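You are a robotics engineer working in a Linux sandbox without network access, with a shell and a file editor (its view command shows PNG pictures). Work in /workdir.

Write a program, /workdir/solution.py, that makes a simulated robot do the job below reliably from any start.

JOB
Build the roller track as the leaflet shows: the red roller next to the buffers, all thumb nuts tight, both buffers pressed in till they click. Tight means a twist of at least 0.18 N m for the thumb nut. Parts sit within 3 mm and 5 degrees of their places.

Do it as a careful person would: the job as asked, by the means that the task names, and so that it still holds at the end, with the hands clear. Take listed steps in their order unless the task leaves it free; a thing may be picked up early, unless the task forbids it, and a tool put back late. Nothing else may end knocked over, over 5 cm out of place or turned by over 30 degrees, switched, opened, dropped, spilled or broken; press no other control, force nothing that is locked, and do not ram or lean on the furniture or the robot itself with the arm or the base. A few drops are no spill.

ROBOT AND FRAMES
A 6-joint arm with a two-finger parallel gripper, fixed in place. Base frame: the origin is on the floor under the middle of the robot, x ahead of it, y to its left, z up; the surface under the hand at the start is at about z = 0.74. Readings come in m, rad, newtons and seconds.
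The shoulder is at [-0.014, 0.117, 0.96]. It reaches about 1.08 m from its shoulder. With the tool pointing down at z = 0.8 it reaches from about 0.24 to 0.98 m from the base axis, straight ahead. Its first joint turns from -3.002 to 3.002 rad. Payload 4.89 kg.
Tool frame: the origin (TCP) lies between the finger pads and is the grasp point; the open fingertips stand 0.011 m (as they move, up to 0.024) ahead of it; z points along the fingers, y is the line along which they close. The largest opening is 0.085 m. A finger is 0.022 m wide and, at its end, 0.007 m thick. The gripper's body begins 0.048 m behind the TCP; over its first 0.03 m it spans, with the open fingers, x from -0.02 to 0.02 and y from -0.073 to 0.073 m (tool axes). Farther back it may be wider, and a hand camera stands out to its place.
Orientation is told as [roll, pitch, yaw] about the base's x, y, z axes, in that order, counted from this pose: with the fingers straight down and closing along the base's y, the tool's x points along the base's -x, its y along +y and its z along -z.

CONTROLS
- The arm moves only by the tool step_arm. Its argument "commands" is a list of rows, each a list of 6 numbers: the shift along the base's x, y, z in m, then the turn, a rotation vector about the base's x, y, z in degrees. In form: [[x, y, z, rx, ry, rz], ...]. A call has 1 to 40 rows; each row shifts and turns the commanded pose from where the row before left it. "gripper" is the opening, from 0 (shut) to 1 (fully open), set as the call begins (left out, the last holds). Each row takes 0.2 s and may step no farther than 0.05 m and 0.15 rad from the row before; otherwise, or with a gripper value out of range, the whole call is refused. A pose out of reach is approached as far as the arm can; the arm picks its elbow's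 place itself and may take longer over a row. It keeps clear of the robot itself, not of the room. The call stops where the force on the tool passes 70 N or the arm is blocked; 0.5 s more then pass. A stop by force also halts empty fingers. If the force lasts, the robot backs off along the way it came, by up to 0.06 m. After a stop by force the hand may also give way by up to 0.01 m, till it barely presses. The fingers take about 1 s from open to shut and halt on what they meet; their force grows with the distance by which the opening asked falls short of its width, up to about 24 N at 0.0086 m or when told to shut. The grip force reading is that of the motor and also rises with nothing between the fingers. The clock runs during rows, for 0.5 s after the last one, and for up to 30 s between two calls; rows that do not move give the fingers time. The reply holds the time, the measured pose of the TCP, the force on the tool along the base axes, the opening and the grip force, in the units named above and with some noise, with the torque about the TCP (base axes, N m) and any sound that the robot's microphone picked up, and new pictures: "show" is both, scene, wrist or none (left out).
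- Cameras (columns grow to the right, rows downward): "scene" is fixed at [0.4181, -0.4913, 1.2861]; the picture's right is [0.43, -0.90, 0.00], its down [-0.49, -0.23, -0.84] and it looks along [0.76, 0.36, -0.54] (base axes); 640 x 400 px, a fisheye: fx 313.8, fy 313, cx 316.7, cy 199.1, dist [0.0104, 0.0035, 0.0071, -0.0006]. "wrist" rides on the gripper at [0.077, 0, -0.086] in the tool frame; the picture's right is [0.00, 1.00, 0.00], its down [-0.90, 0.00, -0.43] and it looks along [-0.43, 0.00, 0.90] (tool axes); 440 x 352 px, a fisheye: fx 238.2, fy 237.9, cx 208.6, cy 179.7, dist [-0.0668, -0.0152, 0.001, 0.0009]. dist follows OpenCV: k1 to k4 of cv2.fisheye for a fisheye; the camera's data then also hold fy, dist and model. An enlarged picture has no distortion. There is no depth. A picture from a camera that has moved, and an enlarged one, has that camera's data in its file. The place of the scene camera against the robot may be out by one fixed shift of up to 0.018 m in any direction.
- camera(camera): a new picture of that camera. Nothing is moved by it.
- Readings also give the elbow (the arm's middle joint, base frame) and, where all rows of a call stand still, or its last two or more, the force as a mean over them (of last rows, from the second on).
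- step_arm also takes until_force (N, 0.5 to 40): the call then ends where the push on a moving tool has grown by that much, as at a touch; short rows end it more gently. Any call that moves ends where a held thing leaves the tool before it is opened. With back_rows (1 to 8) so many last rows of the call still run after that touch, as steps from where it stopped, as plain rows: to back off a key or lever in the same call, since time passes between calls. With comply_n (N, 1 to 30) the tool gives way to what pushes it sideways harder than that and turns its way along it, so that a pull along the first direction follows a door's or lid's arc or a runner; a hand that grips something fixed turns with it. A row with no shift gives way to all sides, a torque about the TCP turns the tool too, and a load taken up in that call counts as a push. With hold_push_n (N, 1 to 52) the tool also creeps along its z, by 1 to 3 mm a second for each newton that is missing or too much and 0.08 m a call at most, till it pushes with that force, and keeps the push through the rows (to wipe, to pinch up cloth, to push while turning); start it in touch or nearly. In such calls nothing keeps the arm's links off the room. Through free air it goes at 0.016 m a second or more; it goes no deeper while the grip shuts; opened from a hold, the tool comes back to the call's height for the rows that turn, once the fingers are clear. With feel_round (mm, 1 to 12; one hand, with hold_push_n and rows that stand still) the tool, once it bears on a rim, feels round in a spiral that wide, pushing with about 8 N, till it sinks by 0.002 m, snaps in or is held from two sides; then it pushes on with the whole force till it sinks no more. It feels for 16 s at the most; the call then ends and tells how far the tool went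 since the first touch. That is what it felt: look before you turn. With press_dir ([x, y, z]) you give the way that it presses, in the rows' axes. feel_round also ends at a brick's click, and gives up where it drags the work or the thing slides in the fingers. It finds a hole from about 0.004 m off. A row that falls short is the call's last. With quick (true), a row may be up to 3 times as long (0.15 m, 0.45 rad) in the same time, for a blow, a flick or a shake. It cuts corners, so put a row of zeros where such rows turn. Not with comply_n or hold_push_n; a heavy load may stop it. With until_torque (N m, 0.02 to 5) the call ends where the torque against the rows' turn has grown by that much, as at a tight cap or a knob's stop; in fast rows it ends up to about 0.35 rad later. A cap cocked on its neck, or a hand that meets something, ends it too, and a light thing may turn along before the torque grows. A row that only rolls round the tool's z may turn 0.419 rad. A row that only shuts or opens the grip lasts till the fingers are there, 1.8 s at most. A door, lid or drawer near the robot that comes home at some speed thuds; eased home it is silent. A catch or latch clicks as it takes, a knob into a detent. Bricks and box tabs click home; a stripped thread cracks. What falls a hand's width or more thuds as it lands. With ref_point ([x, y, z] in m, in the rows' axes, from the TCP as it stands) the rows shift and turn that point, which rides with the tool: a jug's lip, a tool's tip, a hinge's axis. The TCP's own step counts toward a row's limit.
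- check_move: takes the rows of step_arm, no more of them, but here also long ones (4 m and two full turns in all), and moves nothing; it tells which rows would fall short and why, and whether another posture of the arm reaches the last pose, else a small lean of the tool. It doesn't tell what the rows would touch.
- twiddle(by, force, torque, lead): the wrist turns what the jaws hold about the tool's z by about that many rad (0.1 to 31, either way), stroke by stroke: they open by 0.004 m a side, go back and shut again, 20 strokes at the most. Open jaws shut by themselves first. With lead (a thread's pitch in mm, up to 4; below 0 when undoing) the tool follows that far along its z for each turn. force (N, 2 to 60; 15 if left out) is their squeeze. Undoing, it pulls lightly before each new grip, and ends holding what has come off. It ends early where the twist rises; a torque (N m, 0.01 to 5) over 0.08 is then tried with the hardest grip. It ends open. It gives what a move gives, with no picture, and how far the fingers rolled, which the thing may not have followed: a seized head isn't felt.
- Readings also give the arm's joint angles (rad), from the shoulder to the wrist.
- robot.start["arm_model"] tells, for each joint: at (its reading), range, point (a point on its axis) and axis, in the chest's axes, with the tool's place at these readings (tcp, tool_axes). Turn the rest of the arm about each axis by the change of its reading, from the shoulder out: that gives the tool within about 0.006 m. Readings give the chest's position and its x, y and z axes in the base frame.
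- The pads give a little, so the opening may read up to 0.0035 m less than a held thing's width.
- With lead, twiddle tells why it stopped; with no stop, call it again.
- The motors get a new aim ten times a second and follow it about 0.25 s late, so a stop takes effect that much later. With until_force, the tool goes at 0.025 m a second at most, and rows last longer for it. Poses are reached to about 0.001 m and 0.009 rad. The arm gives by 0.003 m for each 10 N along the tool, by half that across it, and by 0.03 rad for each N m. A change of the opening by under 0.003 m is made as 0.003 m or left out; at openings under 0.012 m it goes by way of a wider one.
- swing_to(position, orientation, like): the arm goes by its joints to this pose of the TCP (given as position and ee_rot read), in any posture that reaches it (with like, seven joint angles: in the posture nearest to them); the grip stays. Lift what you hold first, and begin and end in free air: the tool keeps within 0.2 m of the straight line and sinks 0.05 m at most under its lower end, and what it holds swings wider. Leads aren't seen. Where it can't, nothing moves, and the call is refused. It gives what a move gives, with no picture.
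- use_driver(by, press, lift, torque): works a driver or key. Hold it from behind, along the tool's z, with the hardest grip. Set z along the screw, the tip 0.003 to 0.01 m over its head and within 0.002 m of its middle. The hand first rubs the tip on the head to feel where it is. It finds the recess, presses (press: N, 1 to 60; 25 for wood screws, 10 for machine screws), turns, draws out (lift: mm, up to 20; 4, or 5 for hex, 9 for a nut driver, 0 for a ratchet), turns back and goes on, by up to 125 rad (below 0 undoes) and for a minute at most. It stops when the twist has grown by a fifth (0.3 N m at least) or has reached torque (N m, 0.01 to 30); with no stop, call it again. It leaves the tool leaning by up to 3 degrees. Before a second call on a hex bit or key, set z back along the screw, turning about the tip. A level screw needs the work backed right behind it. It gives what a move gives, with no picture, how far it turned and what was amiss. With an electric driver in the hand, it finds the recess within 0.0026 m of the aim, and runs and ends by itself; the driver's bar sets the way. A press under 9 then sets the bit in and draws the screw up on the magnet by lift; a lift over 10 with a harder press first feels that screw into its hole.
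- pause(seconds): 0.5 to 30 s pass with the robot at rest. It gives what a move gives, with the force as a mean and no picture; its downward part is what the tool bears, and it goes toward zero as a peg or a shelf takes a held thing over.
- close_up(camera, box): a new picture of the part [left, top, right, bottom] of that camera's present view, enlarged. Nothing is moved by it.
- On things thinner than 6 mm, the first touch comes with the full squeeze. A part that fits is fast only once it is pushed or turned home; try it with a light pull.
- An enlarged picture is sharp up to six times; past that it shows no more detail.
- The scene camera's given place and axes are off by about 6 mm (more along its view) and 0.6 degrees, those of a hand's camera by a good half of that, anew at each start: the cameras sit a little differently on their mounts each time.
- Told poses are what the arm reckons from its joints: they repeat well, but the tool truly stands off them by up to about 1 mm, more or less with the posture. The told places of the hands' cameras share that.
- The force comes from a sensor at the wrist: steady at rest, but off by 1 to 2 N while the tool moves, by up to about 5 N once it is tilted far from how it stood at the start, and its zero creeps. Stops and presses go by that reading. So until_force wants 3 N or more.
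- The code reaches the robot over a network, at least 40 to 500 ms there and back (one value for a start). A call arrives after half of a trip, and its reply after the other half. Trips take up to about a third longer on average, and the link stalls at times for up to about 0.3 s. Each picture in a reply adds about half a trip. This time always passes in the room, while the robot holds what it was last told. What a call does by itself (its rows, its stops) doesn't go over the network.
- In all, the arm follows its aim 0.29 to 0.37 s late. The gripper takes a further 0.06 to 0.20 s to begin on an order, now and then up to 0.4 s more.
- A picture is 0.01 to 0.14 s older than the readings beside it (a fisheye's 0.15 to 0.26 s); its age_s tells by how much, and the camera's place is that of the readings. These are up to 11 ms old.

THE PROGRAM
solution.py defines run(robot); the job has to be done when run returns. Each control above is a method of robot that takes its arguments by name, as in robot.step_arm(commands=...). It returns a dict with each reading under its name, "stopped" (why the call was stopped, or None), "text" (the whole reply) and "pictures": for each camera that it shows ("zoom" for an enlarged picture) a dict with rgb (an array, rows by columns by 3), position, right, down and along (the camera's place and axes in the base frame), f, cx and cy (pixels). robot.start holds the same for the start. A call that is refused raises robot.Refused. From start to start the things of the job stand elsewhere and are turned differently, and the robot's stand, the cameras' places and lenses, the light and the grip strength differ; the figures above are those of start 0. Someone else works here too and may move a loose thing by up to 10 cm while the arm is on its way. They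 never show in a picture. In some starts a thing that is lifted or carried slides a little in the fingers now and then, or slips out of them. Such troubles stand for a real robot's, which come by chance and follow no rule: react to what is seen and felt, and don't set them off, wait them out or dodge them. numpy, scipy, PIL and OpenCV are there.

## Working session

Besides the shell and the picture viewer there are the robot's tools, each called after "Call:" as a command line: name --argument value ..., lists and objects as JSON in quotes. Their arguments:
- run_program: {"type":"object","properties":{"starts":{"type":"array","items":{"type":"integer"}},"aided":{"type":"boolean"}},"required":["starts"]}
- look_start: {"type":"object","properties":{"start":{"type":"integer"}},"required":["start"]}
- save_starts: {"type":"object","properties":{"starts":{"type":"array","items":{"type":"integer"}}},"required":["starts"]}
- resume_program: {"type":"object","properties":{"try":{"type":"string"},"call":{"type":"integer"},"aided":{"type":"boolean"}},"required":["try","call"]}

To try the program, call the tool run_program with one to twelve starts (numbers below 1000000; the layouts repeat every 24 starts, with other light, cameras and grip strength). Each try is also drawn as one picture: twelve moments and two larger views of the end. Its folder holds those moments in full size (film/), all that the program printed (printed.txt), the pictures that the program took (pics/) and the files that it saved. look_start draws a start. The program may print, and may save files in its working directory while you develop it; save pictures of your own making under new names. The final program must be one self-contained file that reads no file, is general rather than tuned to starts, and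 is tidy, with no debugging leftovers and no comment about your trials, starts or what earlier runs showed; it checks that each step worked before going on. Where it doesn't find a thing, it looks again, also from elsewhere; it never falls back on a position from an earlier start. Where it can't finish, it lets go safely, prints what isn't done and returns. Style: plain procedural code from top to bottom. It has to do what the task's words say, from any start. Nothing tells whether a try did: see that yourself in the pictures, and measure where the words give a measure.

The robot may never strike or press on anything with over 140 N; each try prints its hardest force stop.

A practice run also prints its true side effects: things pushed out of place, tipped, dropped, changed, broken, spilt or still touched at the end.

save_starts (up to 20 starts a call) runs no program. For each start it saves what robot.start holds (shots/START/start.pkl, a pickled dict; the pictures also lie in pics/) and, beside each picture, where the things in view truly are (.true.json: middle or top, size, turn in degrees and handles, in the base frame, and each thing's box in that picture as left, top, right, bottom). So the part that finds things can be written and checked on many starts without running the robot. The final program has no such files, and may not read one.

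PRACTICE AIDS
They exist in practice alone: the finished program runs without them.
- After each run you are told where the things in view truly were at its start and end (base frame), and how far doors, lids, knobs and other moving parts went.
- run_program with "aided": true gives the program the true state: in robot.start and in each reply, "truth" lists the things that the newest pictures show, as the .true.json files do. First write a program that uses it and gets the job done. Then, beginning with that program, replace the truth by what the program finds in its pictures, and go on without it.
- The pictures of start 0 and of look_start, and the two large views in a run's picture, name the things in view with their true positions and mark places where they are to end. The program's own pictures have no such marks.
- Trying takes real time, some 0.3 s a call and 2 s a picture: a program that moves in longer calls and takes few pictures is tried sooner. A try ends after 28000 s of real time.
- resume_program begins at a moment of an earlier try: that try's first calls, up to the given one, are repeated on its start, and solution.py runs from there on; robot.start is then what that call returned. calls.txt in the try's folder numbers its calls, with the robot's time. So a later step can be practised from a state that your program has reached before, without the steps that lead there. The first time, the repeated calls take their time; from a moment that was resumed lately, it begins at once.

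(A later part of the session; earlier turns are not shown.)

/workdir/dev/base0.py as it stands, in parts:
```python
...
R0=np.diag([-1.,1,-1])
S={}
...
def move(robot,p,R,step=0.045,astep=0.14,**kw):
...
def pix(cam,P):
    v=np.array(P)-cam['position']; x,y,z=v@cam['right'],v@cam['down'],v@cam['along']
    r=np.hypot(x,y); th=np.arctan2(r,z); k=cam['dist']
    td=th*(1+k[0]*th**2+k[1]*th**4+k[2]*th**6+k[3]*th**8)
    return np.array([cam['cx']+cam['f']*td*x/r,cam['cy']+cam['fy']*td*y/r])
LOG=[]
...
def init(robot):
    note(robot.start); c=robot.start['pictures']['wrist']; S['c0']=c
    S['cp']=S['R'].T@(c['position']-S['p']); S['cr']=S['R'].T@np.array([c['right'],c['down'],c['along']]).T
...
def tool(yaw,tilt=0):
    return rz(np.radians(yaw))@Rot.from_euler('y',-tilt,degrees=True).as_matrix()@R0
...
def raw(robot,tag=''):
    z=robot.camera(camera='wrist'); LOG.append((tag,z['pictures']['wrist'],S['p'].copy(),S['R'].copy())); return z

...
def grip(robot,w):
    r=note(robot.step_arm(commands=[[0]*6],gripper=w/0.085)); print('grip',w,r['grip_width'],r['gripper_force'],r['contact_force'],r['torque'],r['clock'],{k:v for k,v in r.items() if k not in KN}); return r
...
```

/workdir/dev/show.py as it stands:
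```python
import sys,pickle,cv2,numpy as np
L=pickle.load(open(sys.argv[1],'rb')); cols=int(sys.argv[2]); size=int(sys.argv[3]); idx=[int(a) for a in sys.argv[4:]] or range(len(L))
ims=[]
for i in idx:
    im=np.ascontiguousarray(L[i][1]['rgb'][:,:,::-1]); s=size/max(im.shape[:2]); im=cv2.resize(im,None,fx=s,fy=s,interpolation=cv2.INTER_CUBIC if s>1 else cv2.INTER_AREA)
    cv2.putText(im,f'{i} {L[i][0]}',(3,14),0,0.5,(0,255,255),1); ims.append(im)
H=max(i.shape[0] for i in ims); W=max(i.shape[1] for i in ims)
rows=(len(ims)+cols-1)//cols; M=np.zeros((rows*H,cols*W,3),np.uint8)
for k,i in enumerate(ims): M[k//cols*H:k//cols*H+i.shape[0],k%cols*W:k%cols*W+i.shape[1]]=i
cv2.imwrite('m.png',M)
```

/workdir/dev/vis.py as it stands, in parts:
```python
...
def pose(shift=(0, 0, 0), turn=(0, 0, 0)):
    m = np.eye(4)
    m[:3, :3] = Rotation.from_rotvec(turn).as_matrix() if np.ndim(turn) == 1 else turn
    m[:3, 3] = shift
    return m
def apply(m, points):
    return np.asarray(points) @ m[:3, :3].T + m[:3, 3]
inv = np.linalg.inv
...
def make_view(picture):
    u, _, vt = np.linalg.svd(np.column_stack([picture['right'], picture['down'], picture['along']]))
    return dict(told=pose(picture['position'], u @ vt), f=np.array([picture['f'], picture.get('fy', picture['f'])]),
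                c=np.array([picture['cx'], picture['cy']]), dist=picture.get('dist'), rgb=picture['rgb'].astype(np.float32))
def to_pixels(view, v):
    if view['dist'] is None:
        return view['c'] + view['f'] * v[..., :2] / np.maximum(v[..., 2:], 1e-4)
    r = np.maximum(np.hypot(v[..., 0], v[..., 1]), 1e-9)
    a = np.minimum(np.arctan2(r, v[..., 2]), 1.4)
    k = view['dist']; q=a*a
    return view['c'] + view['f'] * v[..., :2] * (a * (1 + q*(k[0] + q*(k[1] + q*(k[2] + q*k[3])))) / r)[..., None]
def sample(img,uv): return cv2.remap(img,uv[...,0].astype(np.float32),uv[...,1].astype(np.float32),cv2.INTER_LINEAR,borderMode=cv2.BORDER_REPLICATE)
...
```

View /workdir/m.png

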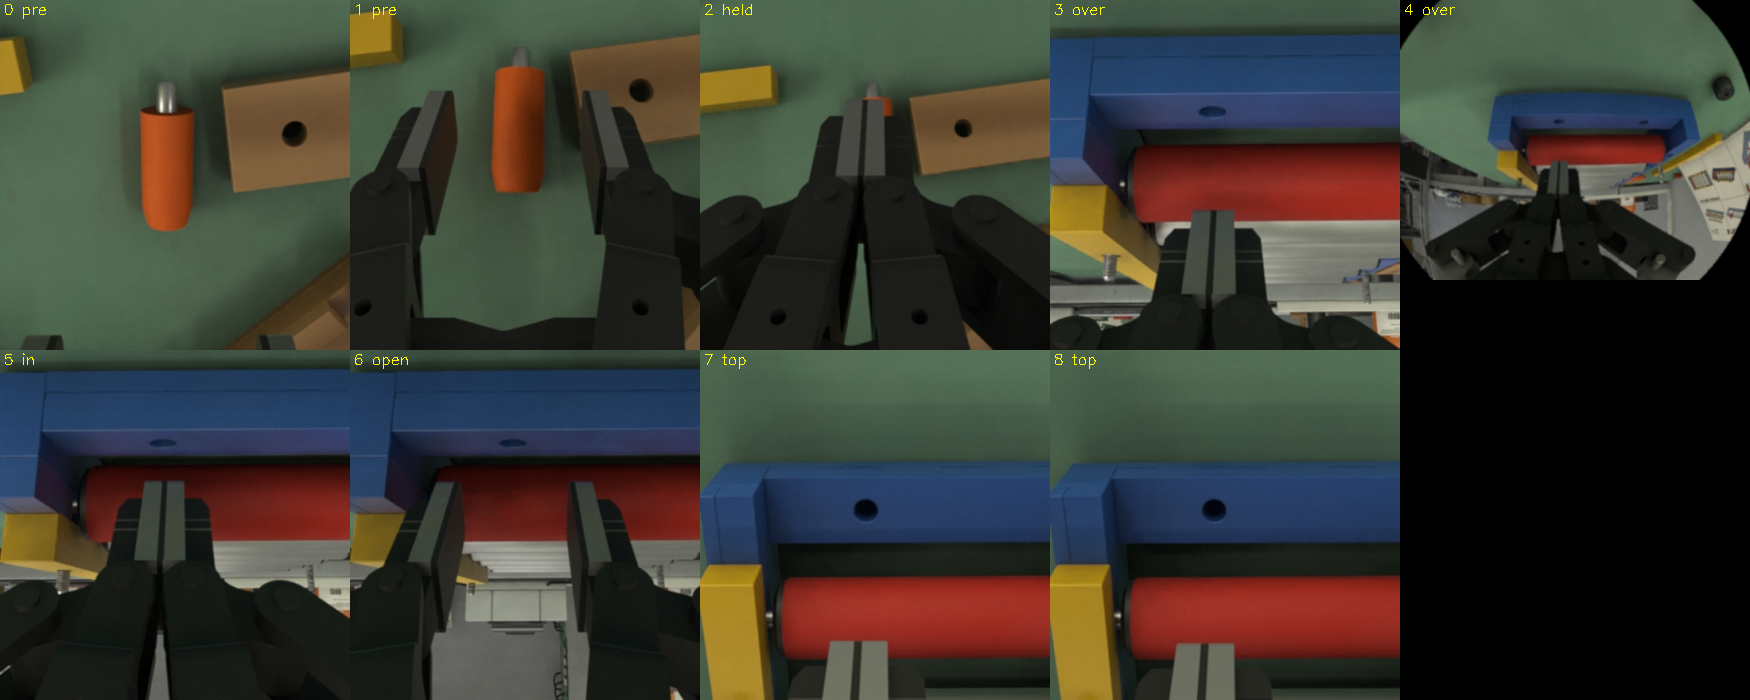

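```bash
cd /workdir; cat dev/base0.py > solution.py; cat >> solution.py <<'E'
def run(robot):
    init(robot)
    sc=robot.start['pictures']['scene']
    az=np.degrees(np.arctan2(sc['along'][1],sc['along'][0]))
    P=sc['position']+0.42*np.array([np.cos(np.radians(az)),np.sin(np.radians(az)),0])+[0,0,-0.16]
    move(robot,[0.55,0,1.1],R0)
    def shot(tag,h,half):
        u=pix(sc,S['p']+[0,0,h]); b=[int(u[0]-half),int(max(0,u[1]-half)),int(u[0]+half),int(u[1]+half)]
        z=robot.close_up(camera='scene',box=b); LOG.append((tag,z['pictures']['zoom'],S['p'].copy(),S['R'].copy()))
    for yaw,ws in ((az+180,(0,0.026,0.046,0.085)),(az+90,(0.026,))):
        move(robot,P,tool(yaw-360 if yaw>130 else yaw))
        for w in ws:
            grip(robot,w); shot('w%g'%w,0.05,62)
    pickle.dump(LOG,open('geo.pkl','wb'))
E
```

```text
(no output)
```

Call:
run_program --starts '[0]'

```text
start 0: the program ran to its end; ended at 25 s after 13 calls; force stops 0; side effects: none; picture: runs/012_start0/film.png
truly, at the start (base frame, m): track frame middle [0.567, -0.148, 0.775], turned 88.0 degrees; steel roller middle [0.538, 0.294, 0.766], turned -87.0 degrees; steel roller middle [0.665, 0.14, 0.755], turned -88.0 degrees; steel roller middle [0.548, -0.422, 0.766], turned -55.0 degrees; steel roller middle [0.582, -0.471, 0.766], turned -55.0 degrees; steel roller middle [0.616, -0.521, 0.766], turned -55.0 degrees; red roller middle [0.541, 0.234, 0.766], turned -87.0 degrees; guide rail middle [0.712, -0.127, 0.748], turned -84.0 degrees; guide rail middle [0.792, -0.214, 0.748], turned -91.0 degrees; thumb nut middle [0.683, 0.062, 0.748], turned -62.0 degrees; thumb nut middle [0.923, 0.233, 0.748], turned -17.0 degrees; thumb nut middle [0.782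, 0.228, 0.748], turned 23.0 degrees; thumb nut middle [0.716, 0.277, 0.748], turned 157.0 degrees; rubber buffer middle [0.748, -0.411, 0.75], turned 172.0 degrees; rubber buffer middle [0.934, -0.456, 0.75], turned -22.0 degrees; red lead middle [0.548, 0.529, 0.743]
truly, at the end (base frame, m): track frame middle [0.567, -0.148, 0.775], turned 88.0 degrees; steel roller middle [0.538, 0.294, 0.766], turned -87.0 degrees; steel roller middle [0.665, 0.14, 0.755], turned -88.0 degrees; steel roller middle [0.548, -0.422, 0.766], turned -55.0 degrees; steel roller middle [0.582, -0.471, 0.766], turned -55.0 degrees; steel roller middle [0.616, -0.521, 0.766], turned -55.0 degrees; red roller middle [0.541, 0.234, 0.766], turned -87.0 degrees; guide rail middle [0.712, -0.127, 0.748], turned -84.0 degrees; guide rail middle [0.792, -0.214, 0.748], turned -91.0 degrees; thumb nut middle [0.683, 0.062, 0.748], turned -62.0 degrees; thumb nut middle [0.923, 0.233, 0.748], turned -17.0 degrees; thumb nut middle [0.782, 0.228, 0.748], turned 23.0 degrees; thumb nut middle [0.716, 0.277, 0.748], turned 157.0 degrees; rubber buffer middle [0.748, -0.411, 0.75], turned 172.0 degrees; rubber buffer middle [0.934, -0.456, 0.75], turned -22.0 degrees; leaflet middle [0.934, -0.086, 0.873], turned -89.0 degrees
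move [0.55 0.   1.1 ] -> [0.5501, 0.0003, 1.0996] [0.0, 0.0, 0.0] None [0.0, 0.8, 0.2] [-0.12, 0.01, 0.0] 0.0851 0.2 3.4 {'mean force': [0.0, 0.19, 0.51]}
move [ 0.7969 -0.3098  1.1261] -> [0.7969, -0.3093, 1.1262] [0.002, 0.002, -2.693] None [0.3, 0.0, -0.1] [0.01, 0.06, 0.0] 0.0851 0.0 8.8 {'mean force': [0.26, 0.52, 0.37]}
grip 0 0.0 19.0 [0.3, 0.1, -0.1] [0.0, 0.05, 0.01] 11.3 {'mean force': [0.28, 0.14, -0.13]}
grip 0.026 0.026 0.1 [0.5, 0.2, -0.3] [-0.03, 0.08, 0.0] 13.7 {'mean force': [0.29, 0.13, -0.13]}
grip 0.046 0.046 0.0 [0.3, 0.1, 0.0] [-0.01, 0.06, 0.0] 16.1 {'mean force': [0.33, 0.12, -0.16]}
grip 0.085 0.0847 0.0 [0.2, 0.0, -0.3] [-0.01, 0.04, 0.01] 18.6 {'mean force': [0.29, 0.12, -0.12]}
move [ 0.7969 -0.3098  1.1261] -> [0.7968, -0.3106, 1.1264] [0.0, 0.004, 2.656] None [0.0, 0.8, 0.0] [-0.11, 0.01, -0.02] 0.0847 0.1 22.0 {'out of reach, approached as far as the arm can': 'row 8 (row 8: joint 6 at its end (1 is at the shoulder); short by 0.001 m and 0.122 rad)'}
grip 0.026 0.0268 0.0 [-0.1, 0.8, 0.1] [-0.12, -0.01, -0.02] 24.1 {'mean force': [-0.07, 0.8, 0.06]}
```

```bash
cd /workdir; cat > dev/geo3.py <<'E'
import sys; sys.path.insert(0,'dev')
from vis import *
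import pickle
L=pickle.load(open('runs/012_start0/geo.pkl','rb')); ims=[]
for k,l in enumerate(L):
    if k in(3,): continue
    v=make_view(l[1]); T=pose(l[2],l[3]); res=0.0004
    A,Z=np.meshgrid(np.arange(-0.09,0.09,res) if k<4 else np.arange(-0.06,0.12,res),np.arange(-0.16,0.04,res))
    P=np.stack([0*A,A,Z] if k<4 else [A,0*A,Z],-1)
    im=sample(v['rgb'][:,:,::-1].copy(),to_pixels(v,apply(inv(v['told'])@T,P))); im=(255*(im/255)**0.55).astype(np.uint8)
    for a in np.arange(np.ceil(A.min()*100),A.max()*100):
        u=int((a/100-A.min())/res); cv2.line(im,(u,0),(u,999),(0,200,200) if a%2==0 else (0,120,120)); 
        if a%2==0: cv2.putText(im,'%d'%(a*10),(u,490),0,0.35,(0,0,255))
    for z in range(-16,4):
        u=int((z/100-Z.min())/res); cv2.line(im,(0,u),(999,u),(0,200,200) if z%2==0 else (0,120,120)); cv2.putText(im,'%d'%(z*10),(0,u),0,0.35,(0,0,255))
    ims.append(im[:500,:450])
cv2.imwrite('m.png',np.hstack(ims))
E
python3 dev/geo3.py
```

```text
(no output)
```

View /workdir/m.png

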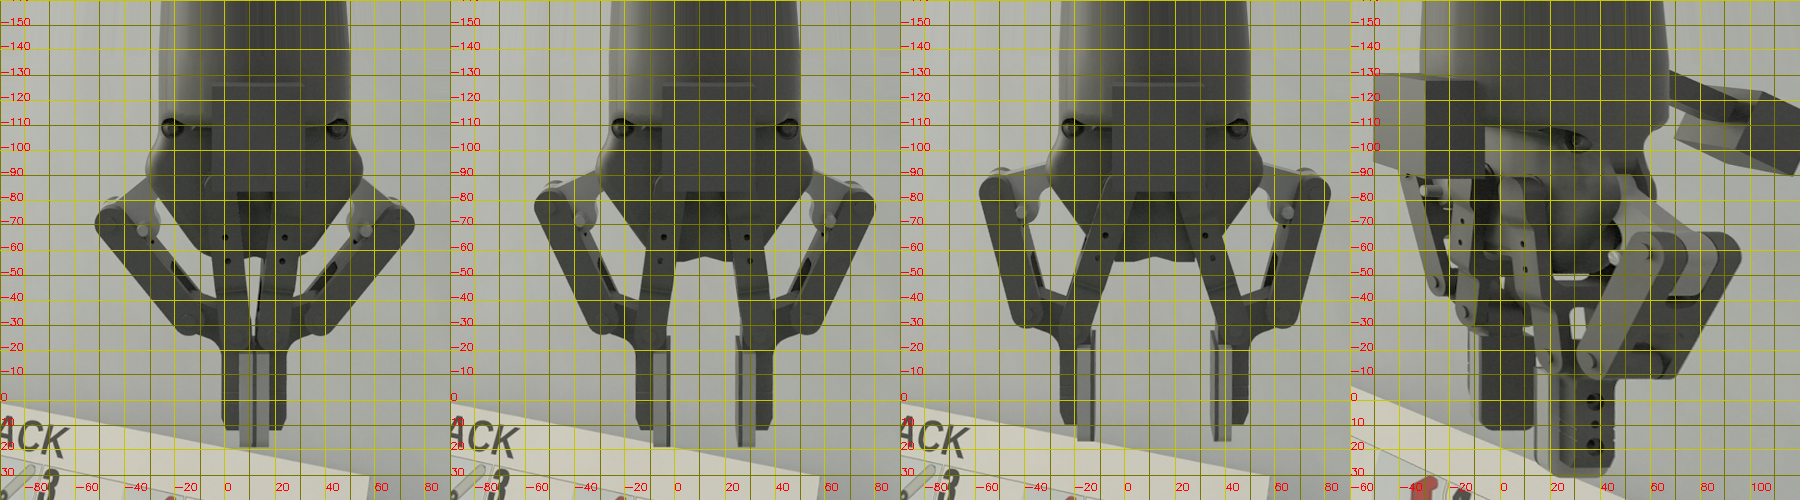

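```bash
cd /workdir; cat dev/base0.py > solution.py; cat >> solution.py <<'E'
import builtins
def run(robot):
    global print
    print=lambda *a: None
    init(robot); T={}
    def keep(r):
        for t in r.get('truth',[]): T[(t['name'],tuple(t['centre']))]=t
    keep(robot.start)
    az0=np.degrees(np.arctan2(S['p'][1],S['p'][0]-0.06))
    azs=[-45,-20,5,30,55]
    if az0>5: azs=azs[::-1]
    def at(az,r,z,tilt):
        move(robot,[0.06+r*np.cos(np.radians(az)),r*np.sin(np.radians(az)),z],tool(az,tilt),step=0.049)
        raw(robot,'%d %g'%(az,r)); keep(robot.step_arm(commands=[[0]*6]))
    for az in azs: at(az,0.5,1.10,0)
    for az in azs[::-1]: at(az,0.74,1.12,10)
    pickle.dump((LOG,list(T.values())),open('survey.pkl','wb'))
E
```

```text
(no output)
```

Call:
run_program --starts '[0,3]' --aided true

```text
start 0: the program ran to its end; ended at 48 s after 30 calls; force stops 0; side effects: none; picture: runs/013_start0/film.png
truly, at the start (base frame, m): track frame middle [0.567, -0.148, 0.775], turned 88.0 degrees; steel roller middle [0.538, 0.294, 0.766], turned -87.0 degrees; steel roller middle [0.665, 0.14, 0.755], turned -88.0 degrees; steel roller middle [0.548, -0.422, 0.766], turned -55.0 degrees; steel roller middle [0.582, -0.471, 0.766], turned -55.0 degrees; steel roller middle [0.616, -0.521, 0.766], turned -55.0 degrees; red roller middle [0.541, 0.234, 0.766], turned -87.0 degrees; guide rail middle [0.712, -0.127, 0.748], turned -84.0 degrees; guide rail middle [0.792, -0.214, 0.748], turned -91.0 degrees; thumb nut middle [0.683, 0.062, 0.748], turned -62.0 degrees; thumb nut middle [0.923, 0.233, 0.748], turned -17.0 degrees; thumb nut middle [0.782, 0.228, 0.748], turned 23.0 degrees; thumb nut middle [0.716, 0.277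, 0.748], turned 157.0 degrees; rubber buffer middle [0.748, -0.411, 0.75], turned 172.0 degrees; rubber buffer middle [0.934, -0.456, 0.75], turned -22.0 degrees; red lead middle [0.548, 0.529, 0.743]
truly, at the end (base frame, m): track frame middle [0.567, -0.148, 0.775], turned 88.0 degrees; steel roller middle [0.538, 0.294, 0.766], turned -87.0 degrees; steel roller middle [0.665, 0.14, 0.755], turned -88.0 degrees; steel roller middle [0.548, -0.422, 0.766], turned -55.0 degrees; steel roller middle [0.582, -0.471, 0.766], turned -55.0 degrees; steel roller middle [0.616, -0.521, 0.766], turned -55.0 degrees; red roller middle [0.541, 0.234, 0.766], turned -87.0 degrees; guide rail middle [0.712, -0.127, 0.748], turned -84.0 degrees; guide rail middle [0.792, -0.214, 0.748], turned -91.0 degrees; thumb nut middle [0.683, 0.062, 0.748], turned -62.0 degrees; thumb nut middle [0.923, 0.233, 0.748], turned -17.0 degrees; thumb nut middle [0.782, 0.228, 0.748], turned 23.0 degrees; thumb nut middle [0.716, 0.277, 0.748], turned 157.0 degrees; rubber buffer middle [0.748, -0.411, 0.75], turned 172.0 degrees; rubber buffer middle [0.934, -0.456, 0.75], turned -22.0 degrees; red plug middle [0.527, 0.691, 0.747], turned 0.0 degrees

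start 3: the program ran to its end; ended at 36 s after 30 calls; force stops 0; side effects: none; picture: runs/013_start3/film.png
truly, at the start (base frame, m): track frame middle [0.638, 0.238, 0.775], turned -64.0 degrees; steel roller middle [0.269, 0.509, 0.766], turned -48.0 degrees; steel roller middle [0.348, 0.419, 0.766], turned -48.0 degrees; steel roller middle [0.83, 0.01, 0.766], turned -70.0 degrees; steel roller middle [0.85, -0.047, 0.766], turned -70.0 degrees; steel roller middle [0.871, -0.103, 0.766], turned -70.0 degrees; red roller middle [0.308, 0.464, 0.766], turned -48.0 degrees; guide rail middle [0.821, 0.306, 0.748], turned -45.0 degrees; guide rail middle [0.817, 0.368, 0.748], turned -47.0 degrees; thumb nut middle [0.542, 0.559, 0.748], turned -140.0 degrees; thumb nut middle [0.61, 0.686, 0.748], turned 149.0 degrees; thumb nut middle [0.425, 0.722, 0.748], turned -6.0 degrees; thumb nut middle [0.413, 0.784, 0.748], turned -71.0 degrees; rubber buffer middle [0.981, 0.252, 0.75], turned 116.0 degrees; rubber buffer middle [0.967, 0.056, 0.772], turned 27.0 degrees; roller cradle middle [0.85, -0.047, 0.755], turned -70.0 degrees
truly, at the end (base frame, m): track frame middle [0.638, 0.238, 0.775], turned -64.0 degrees; steel roller middle [0.269, 0.509, 0.766], turned -48.0 degrees; steel roller middle [0.348, 0.419, 0.766], turned -48.0 degrees; red roller middle [0.308, 0.464, 0.766], turned -48.0 degrees; guide rail middle [0.821, 0.306, 0.748], turned -45.0 degrees; guide rail middle [0.817, 0.368, 0.748], turned -47.0 degrees; thumb nut middle [0.542, 0.559, 0.748], turned -140.0 degrees; thumb nut middle [0.61, 0.686, 0.748], turned 149.0 degrees; thumb nut middle [0.425, 0.722, 0.748], turned -6.0 degrees; thumb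 nut middle [0.413, 0.784, 0.748], turned -71.0 degrees; rubber buffer middle [0.981, 0.252, 0.75], turned 116.0 degrees; roller cradle middle [0.308, 0.464, 0.755], turned -48.0 degrees
truly, parts that move: paper lid turns from 0 (shut) to 100 (open) degrees: -0 at the start, -0 to -0 on the way, -0 at the end
```

```bash
cd /workdir; python3 - <<'E'
import pickle
for s in (0,3):
    L,T=pickle.load(open(f'runs/013_start{s}/survey.pkl','rb'))
    pickle.dump(L,open(f'/tmp/l{s}.pkl','wb'))
    for t in T:
        if not any(k in t['name'] for k in ('roller','nut','rail','rubber')) and s==0: print({k:v for k,v in t.items() if k!='corners'})
pickle.dump(pickle.load(open('/tmp/l0.pkl','rb'))+pickle.load(open('/tmp/l3.pkl','rb')),open('/tmp/l.pkl','wb'))
E
python3 dev/show.py /tmp/l.pkl 5 380
```

```text
{'name': 'track frame', 'centre': [0.567, -0.148, 0.775], 'size': [0.35, 0.18, 0.07], 'yaw': 88.0, 'tilt': 0, 'foot_top_z': [0.74, 0.81]}
{'name': 'red lead', 'centre': [0.548, 0.529, 0.743], 'top_z': 0.747}
{'name': 'leaflet', 'centre': [0.934, -0.086, 0.873], 'size': [0.42, 0.193, 0.265], 'yaw': -89.0, 'tilt': 0, 'foot_top_z': [0.74, 1.005]}
{'name': 'blue lead', 'centre': [0.633, 0.529, 0.743], 'top_z': 0.747}
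{'name': 'red plug', 'centre': [0.527, 0.691, 0.747], 'size': [0.015, 0.014, 0.053], 'yaw': 0.0, 'tilt': 90, 'foot_top_z': [0.74, 0.754]}
```

View /workdir/m.png

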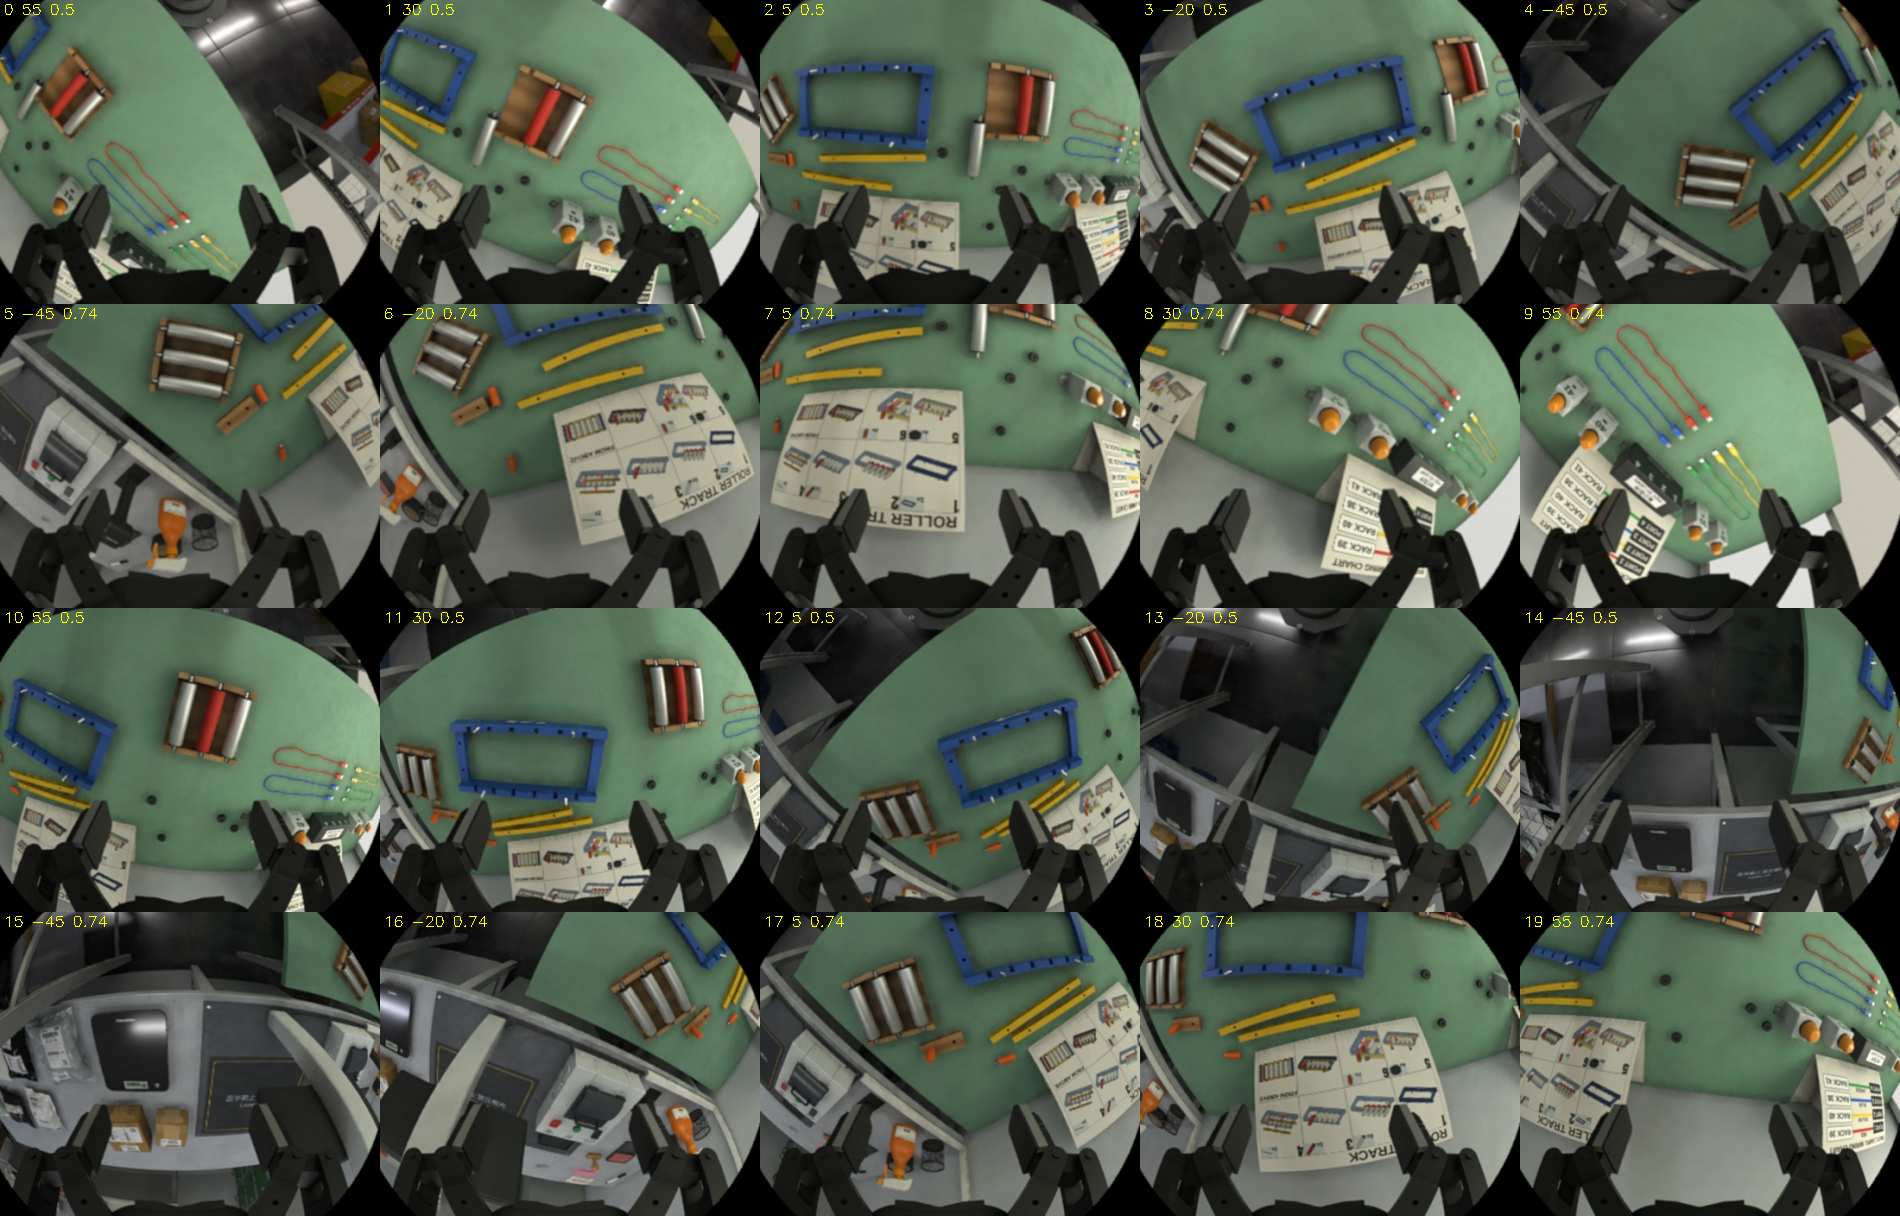

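```bash
cd /workdir && ls && ls dev runs && cat dev/base0.py && cat solution.py | tail -60
```

```text
dev
m.png
m2.png
pics
runs
shots
solution.py
start0
truths.py
dev:
base0.py
geo1.py
geo2.py
geo3.py
mont.py
ortho0.py
show.py
vis.py
x0.npy

runs:
002_start1
004_start0
005_start0
006_start0
007_start0
008_start0
009_start0
010_start0
011_start0
012_start0
013_start0
013_start3
import numpy as np, time, pickle
from scipy.spatial.transform import Rotation as Rot
R0=np.diag([-1.,1,-1])
S={}
def rz(a): return Rot.from_euler('z',a).as_matrix()
def note(r):
    S['r']=r; S['p']=np.array(r['position']); S['R']=Rot.from_euler('xyz',r['ee_rot']).as_matrix()@R0
    return r
def move(robot,p,R,step=0.045,astep=0.14,**kw):
    p=np.array(p,float)
    d=p-S.get('cmdp',S['p']); w=Rot.from_matrix(R@S.get('cmdR',S['R']).T).as_rotvec(); S['cmdp']=p; S['cmdR']=R
    n=int(max(1,np.ceil(max(np.linalg.norm(d)/step,np.linalg.norm(w)/astep))))
    cum=np.round(np.outer(np.arange(n+1)/n,np.r_[d,np.degrees(w)]),4); rows=np.round(np.diff(cum,axis=0),4).tolist()+([[0]*6]*2 if 'until_force' not in kw else [])
    while rows:
        r=note(robot.step_arm(commands=rows[:40],**kw)); rows=rows[40:]
    if r['stopped']: S['cmdp']=S['p']; S['cmdR']=S['R']
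    print('move',np.round(p,4),'->',r['position'],r['ee_rot'],r['stopped'],r['contact_force'],r['torque'],r['grip_width'],r['gripper_force'],r['clock'],{k:v for k,v in r.items() if k not in KN})
    return r
def pix(cam,P):
    v=np.array(P)-cam['position']; x,y,z=v@cam['right'],v@cam['down'],v@cam['along']
    r=np.hypot(x,y); th=np.arctan2(r,z); k=cam['dist']
    td=th*(1+k[0]*th**2+k[1]*th**4+k[2]*th**6+k[3]*th**8)
    return np.array([cam['cx']+cam['f']*td*x/r,cam['cy']+cam['fy']*td*y/r])
LOG=[]
def camof(r):
    return None
def wcam():
    c0=S['c0']; 
    return dict(c0,position=S['p']+S['R']@S['cp'],right=S['R']@S['cr'][:,0],down=S['R']@S['cr'][:,1],along=S['R']@S['cr'][:,2])
def init(robot):
    note(robot.start); c=robot.start['pictures']['wrist']; S['c0']=c
    S['cp']=S['R'].T@(c['position']-S['p']); S['cr']=S['R'].T@np.array([c['right'],c['down'],c['along']]).T
def zoom(robot,P,half,tag=''):
    u=pix(wcam(),P); box=[u[0]-half,u[1]-half,u[0]+half,u[1]+half]
    box=[int(max(0,box[0])),int(max(0,box[1])),int(min(440,box[2])),int(min(352,box[3]))]
    z=robot.close_up(camera='wrist',box=box)
    LOG.append((tag,z['pictures']['zoom'],S['p'].copy(),S['R'].copy()))
    return z
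def tool(yaw,tilt=0):
    return rz(np.radians(yaw))@Rot.from_euler('y',-tilt,degrees=True).as_matrix()@R0
def over(robot,P,yaw,h,back=0.04,tilt=0):
    R=tool(yaw,tilt); c=np.array(P)+rz(np.radians(yaw))@np.array([-back,0,h])
    return move(robot,c-R@S['cp'],R)

def raw(robot,tag=''):
    z=robot.camera(camera='wrist'); LOG.append((tag,z['pictures']['wrist'],S['p'].copy(),S['R'].copy())); return z

KN={'stopped', 'text', 'clock', 'position', 'ee_rot', 'contact_force', 'torque', 'grip_width', 'gripper_force', 'joint angles', 'elbow', 'chest position', 'chest axes', 'truth', 'pictures', 'arm_model',"joints allow a turn about the tool's z of"}
def grip(robot,w):
    r=note(robot.step_arm(commands=[[0]*6],gripper=w/0.085)); print('grip',w,r['grip_width'],r['gripper_force'],r['contact_force'],r['torque'],r['clock'],{k:v for k,v in r.items() if k not in KN}); return r
def tr(r,name): print([(t['centre'],t['yaw'],t['tilt']) for t in r['truth'] if name in t['name']])
c=np.array([0.5673,-0.1473,0.74]); FY=88.2; Rf=rz(np.radians(FY))
F=lambda x,y,z: c+Rf@np.array([x,y,z])
def init2(robot):
    note(robot.start); c=robot.camera(camera='wrist')['pictures']['wrist']; S['c0']=c
    S['cp']=S['R'].T@(c['position']-S['p']); S['cr']=S['R'].T@np.array([c['right'],c['down'],c['along']]).T
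def brief(tag,r): print('##',tag,r['position'],r['ee_rot'],r['contact_force'],r['torque'],r['grip_width'],r['clock'],(r['stopped'] or '')[:60],{k:v for k,v in r.items() if k not in KN and 'stopped' not in k})
        r=note(robot.step_arm(commands=rows[:40],**kw)); rows=rows[40:]
    if r['stopped']: S['cmdp']=S['p']; S['cmdR']=S['R']
    print('move',np.round(p,4),'->',r['position'],r['ee_rot'],r['stopped'],r['contact_force'],r['torque'],r['grip_width'],r['gripper_force'],r['clock'],{k:v for k,v in r.items() if k not in KN})
    return r
def pix(cam,P):
    v=np.array(P)-cam['position']; x,y,z=v@cam['right'],v@cam['down'],v@cam['along']
    r=np.hypot(x,y); th=np.arctan2(r,z); k=cam['dist']
    td=th*(1+k[0]*th**2+k[1]*th**4+k[2]*th**6+k[3]*th**8)
    return np.array([cam['cx']+cam['f']*td*x/r,cam['cy']+cam['fy']*td*y/r])
LOG=[]
def camof(r):
    return None
def wcam():
    c0=S['c0']; 
    return dict(c0,position=S['p']+S['R']@S['cp'],right=S['R']@S['cr'][:,0],down=S['R']@S['cr'][:,1],along=S['R']@S['cr'][:,2])
def init(robot):
    note(robot.start); c=robot.start['pictures']['wrist']; S['c0']=c
    S['cp']=S['R'].T@(c['position']-S['p']); S['cr']=S['R'].T@np.array([c['right'],c['down'],c['along']]).T
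def zoom(robot,P,half,tag=''):
    u=pix(wcam(),P); box=[u[0]-half,u[1]-half,u[0]+half,u[1]+half]
    box=[int(max(0,box[0])),int(max(0,box[1])),int(min(440,box[2])),int(min(352,box[3]))]
    z=robot.close_up(camera='wrist',box=box)
    LOG.append((tag,z['pictures']['zoom'],S['p'].copy(),S['R'].copy()))
    return z
def tool(yaw,tilt=0):
    return rz(np.radians(yaw))@Rot.from_euler('y',-tilt,degrees=True).as_matrix()@R0
def over(robot,P,yaw,h,back=0.04,tilt=0):
    R=tool(yaw,tilt); c=np.array(P)+rz(np.radians(yaw))@np.array([-back,0,h])
    return move(robot,c-R@S['cp'],R)

def raw(robot,tag=''):
    z=robot.camera(camera='wrist'); LOG.append((tag,z['pictures']['wrist'],S['p'].copy(),S['R'].copy())); return z

KN={'stopped', 'text', 'clock', 'position', 'ee_rot', 'contact_force', 'torque', 'grip_width', 'gripper_force', 'joint angles', 'elbow', 'chest position', 'chest axes', 'truth', 'pictures', 'arm_model',"joints allow a turn about the tool's z of"}
def grip(robot,w):
    r=note(robot.step_arm(commands=[[0]*6],gripper=w/0.085)); print('grip',w,r['grip_width'],r['gripper_force'],r['contact_force'],r['torque'],r['clock'],{k:v for k,v in r.items() if k not in KN}); return r
def tr(r,name): print([(t['centre'],t['yaw'],t['tilt']) for t in r['truth'] if name in t['name']])
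c=np.array([0.5673,-0.1473,0.74]); FY=88.2; Rf=rz(np.radians(FY))
F=lambda x,y,z: c+Rf@np.array([x,y,z])
def init2(robot):
    note(robot.start); c=robot.camera(camera='wrist')['pictures']['wrist']; S['c0']=c
    S['cp']=S['R'].T@(c['position']-S['p']); S['cr']=S['R'].T@np.array([c['right'],c['down'],c['along']]).T
def brief(tag,r): print('##',tag,r['position'],r['ee_rot'],r['contact_force'],r['torque'],r['grip_width'],r['clock'],(r['stopped'] or '')[:60],{k:v for k,v in r.items() if k not in KN and 'stopped' not in k})
import builtins
def run(robot):
    global print
    print=lambda *a: None
    init(robot); T={}
    def keep(r):
        for t in r.get('truth',[]): T[(t['name'],tuple(t['centre']))]=t
    keep(robot.start)
    az0=np.degrees(np.arctan2(S['p'][1],S['p'][0]-0.06))
    azs=[-45,-20,5,30,55]
    if az0>5: azs=azs[::-1]
    def at(az,r,z,tilt):
        move(robot,[0.06+r*np.cos(np.radians(az)),r*np.sin(np.radians(az)),z],tool(az,tilt),step=0.049)
        raw(robot,'%d %g'%(az,r)); keep(robot.step_arm(commands=[[0]*6]))
    for az in azs: at(az,0.5,1.10,0)
    for az in azs[::-1]: at(az,0.74,1.12,10)
    pickle.dump((LOG,list(T.values())),open('survey.pkl','wb'))
```

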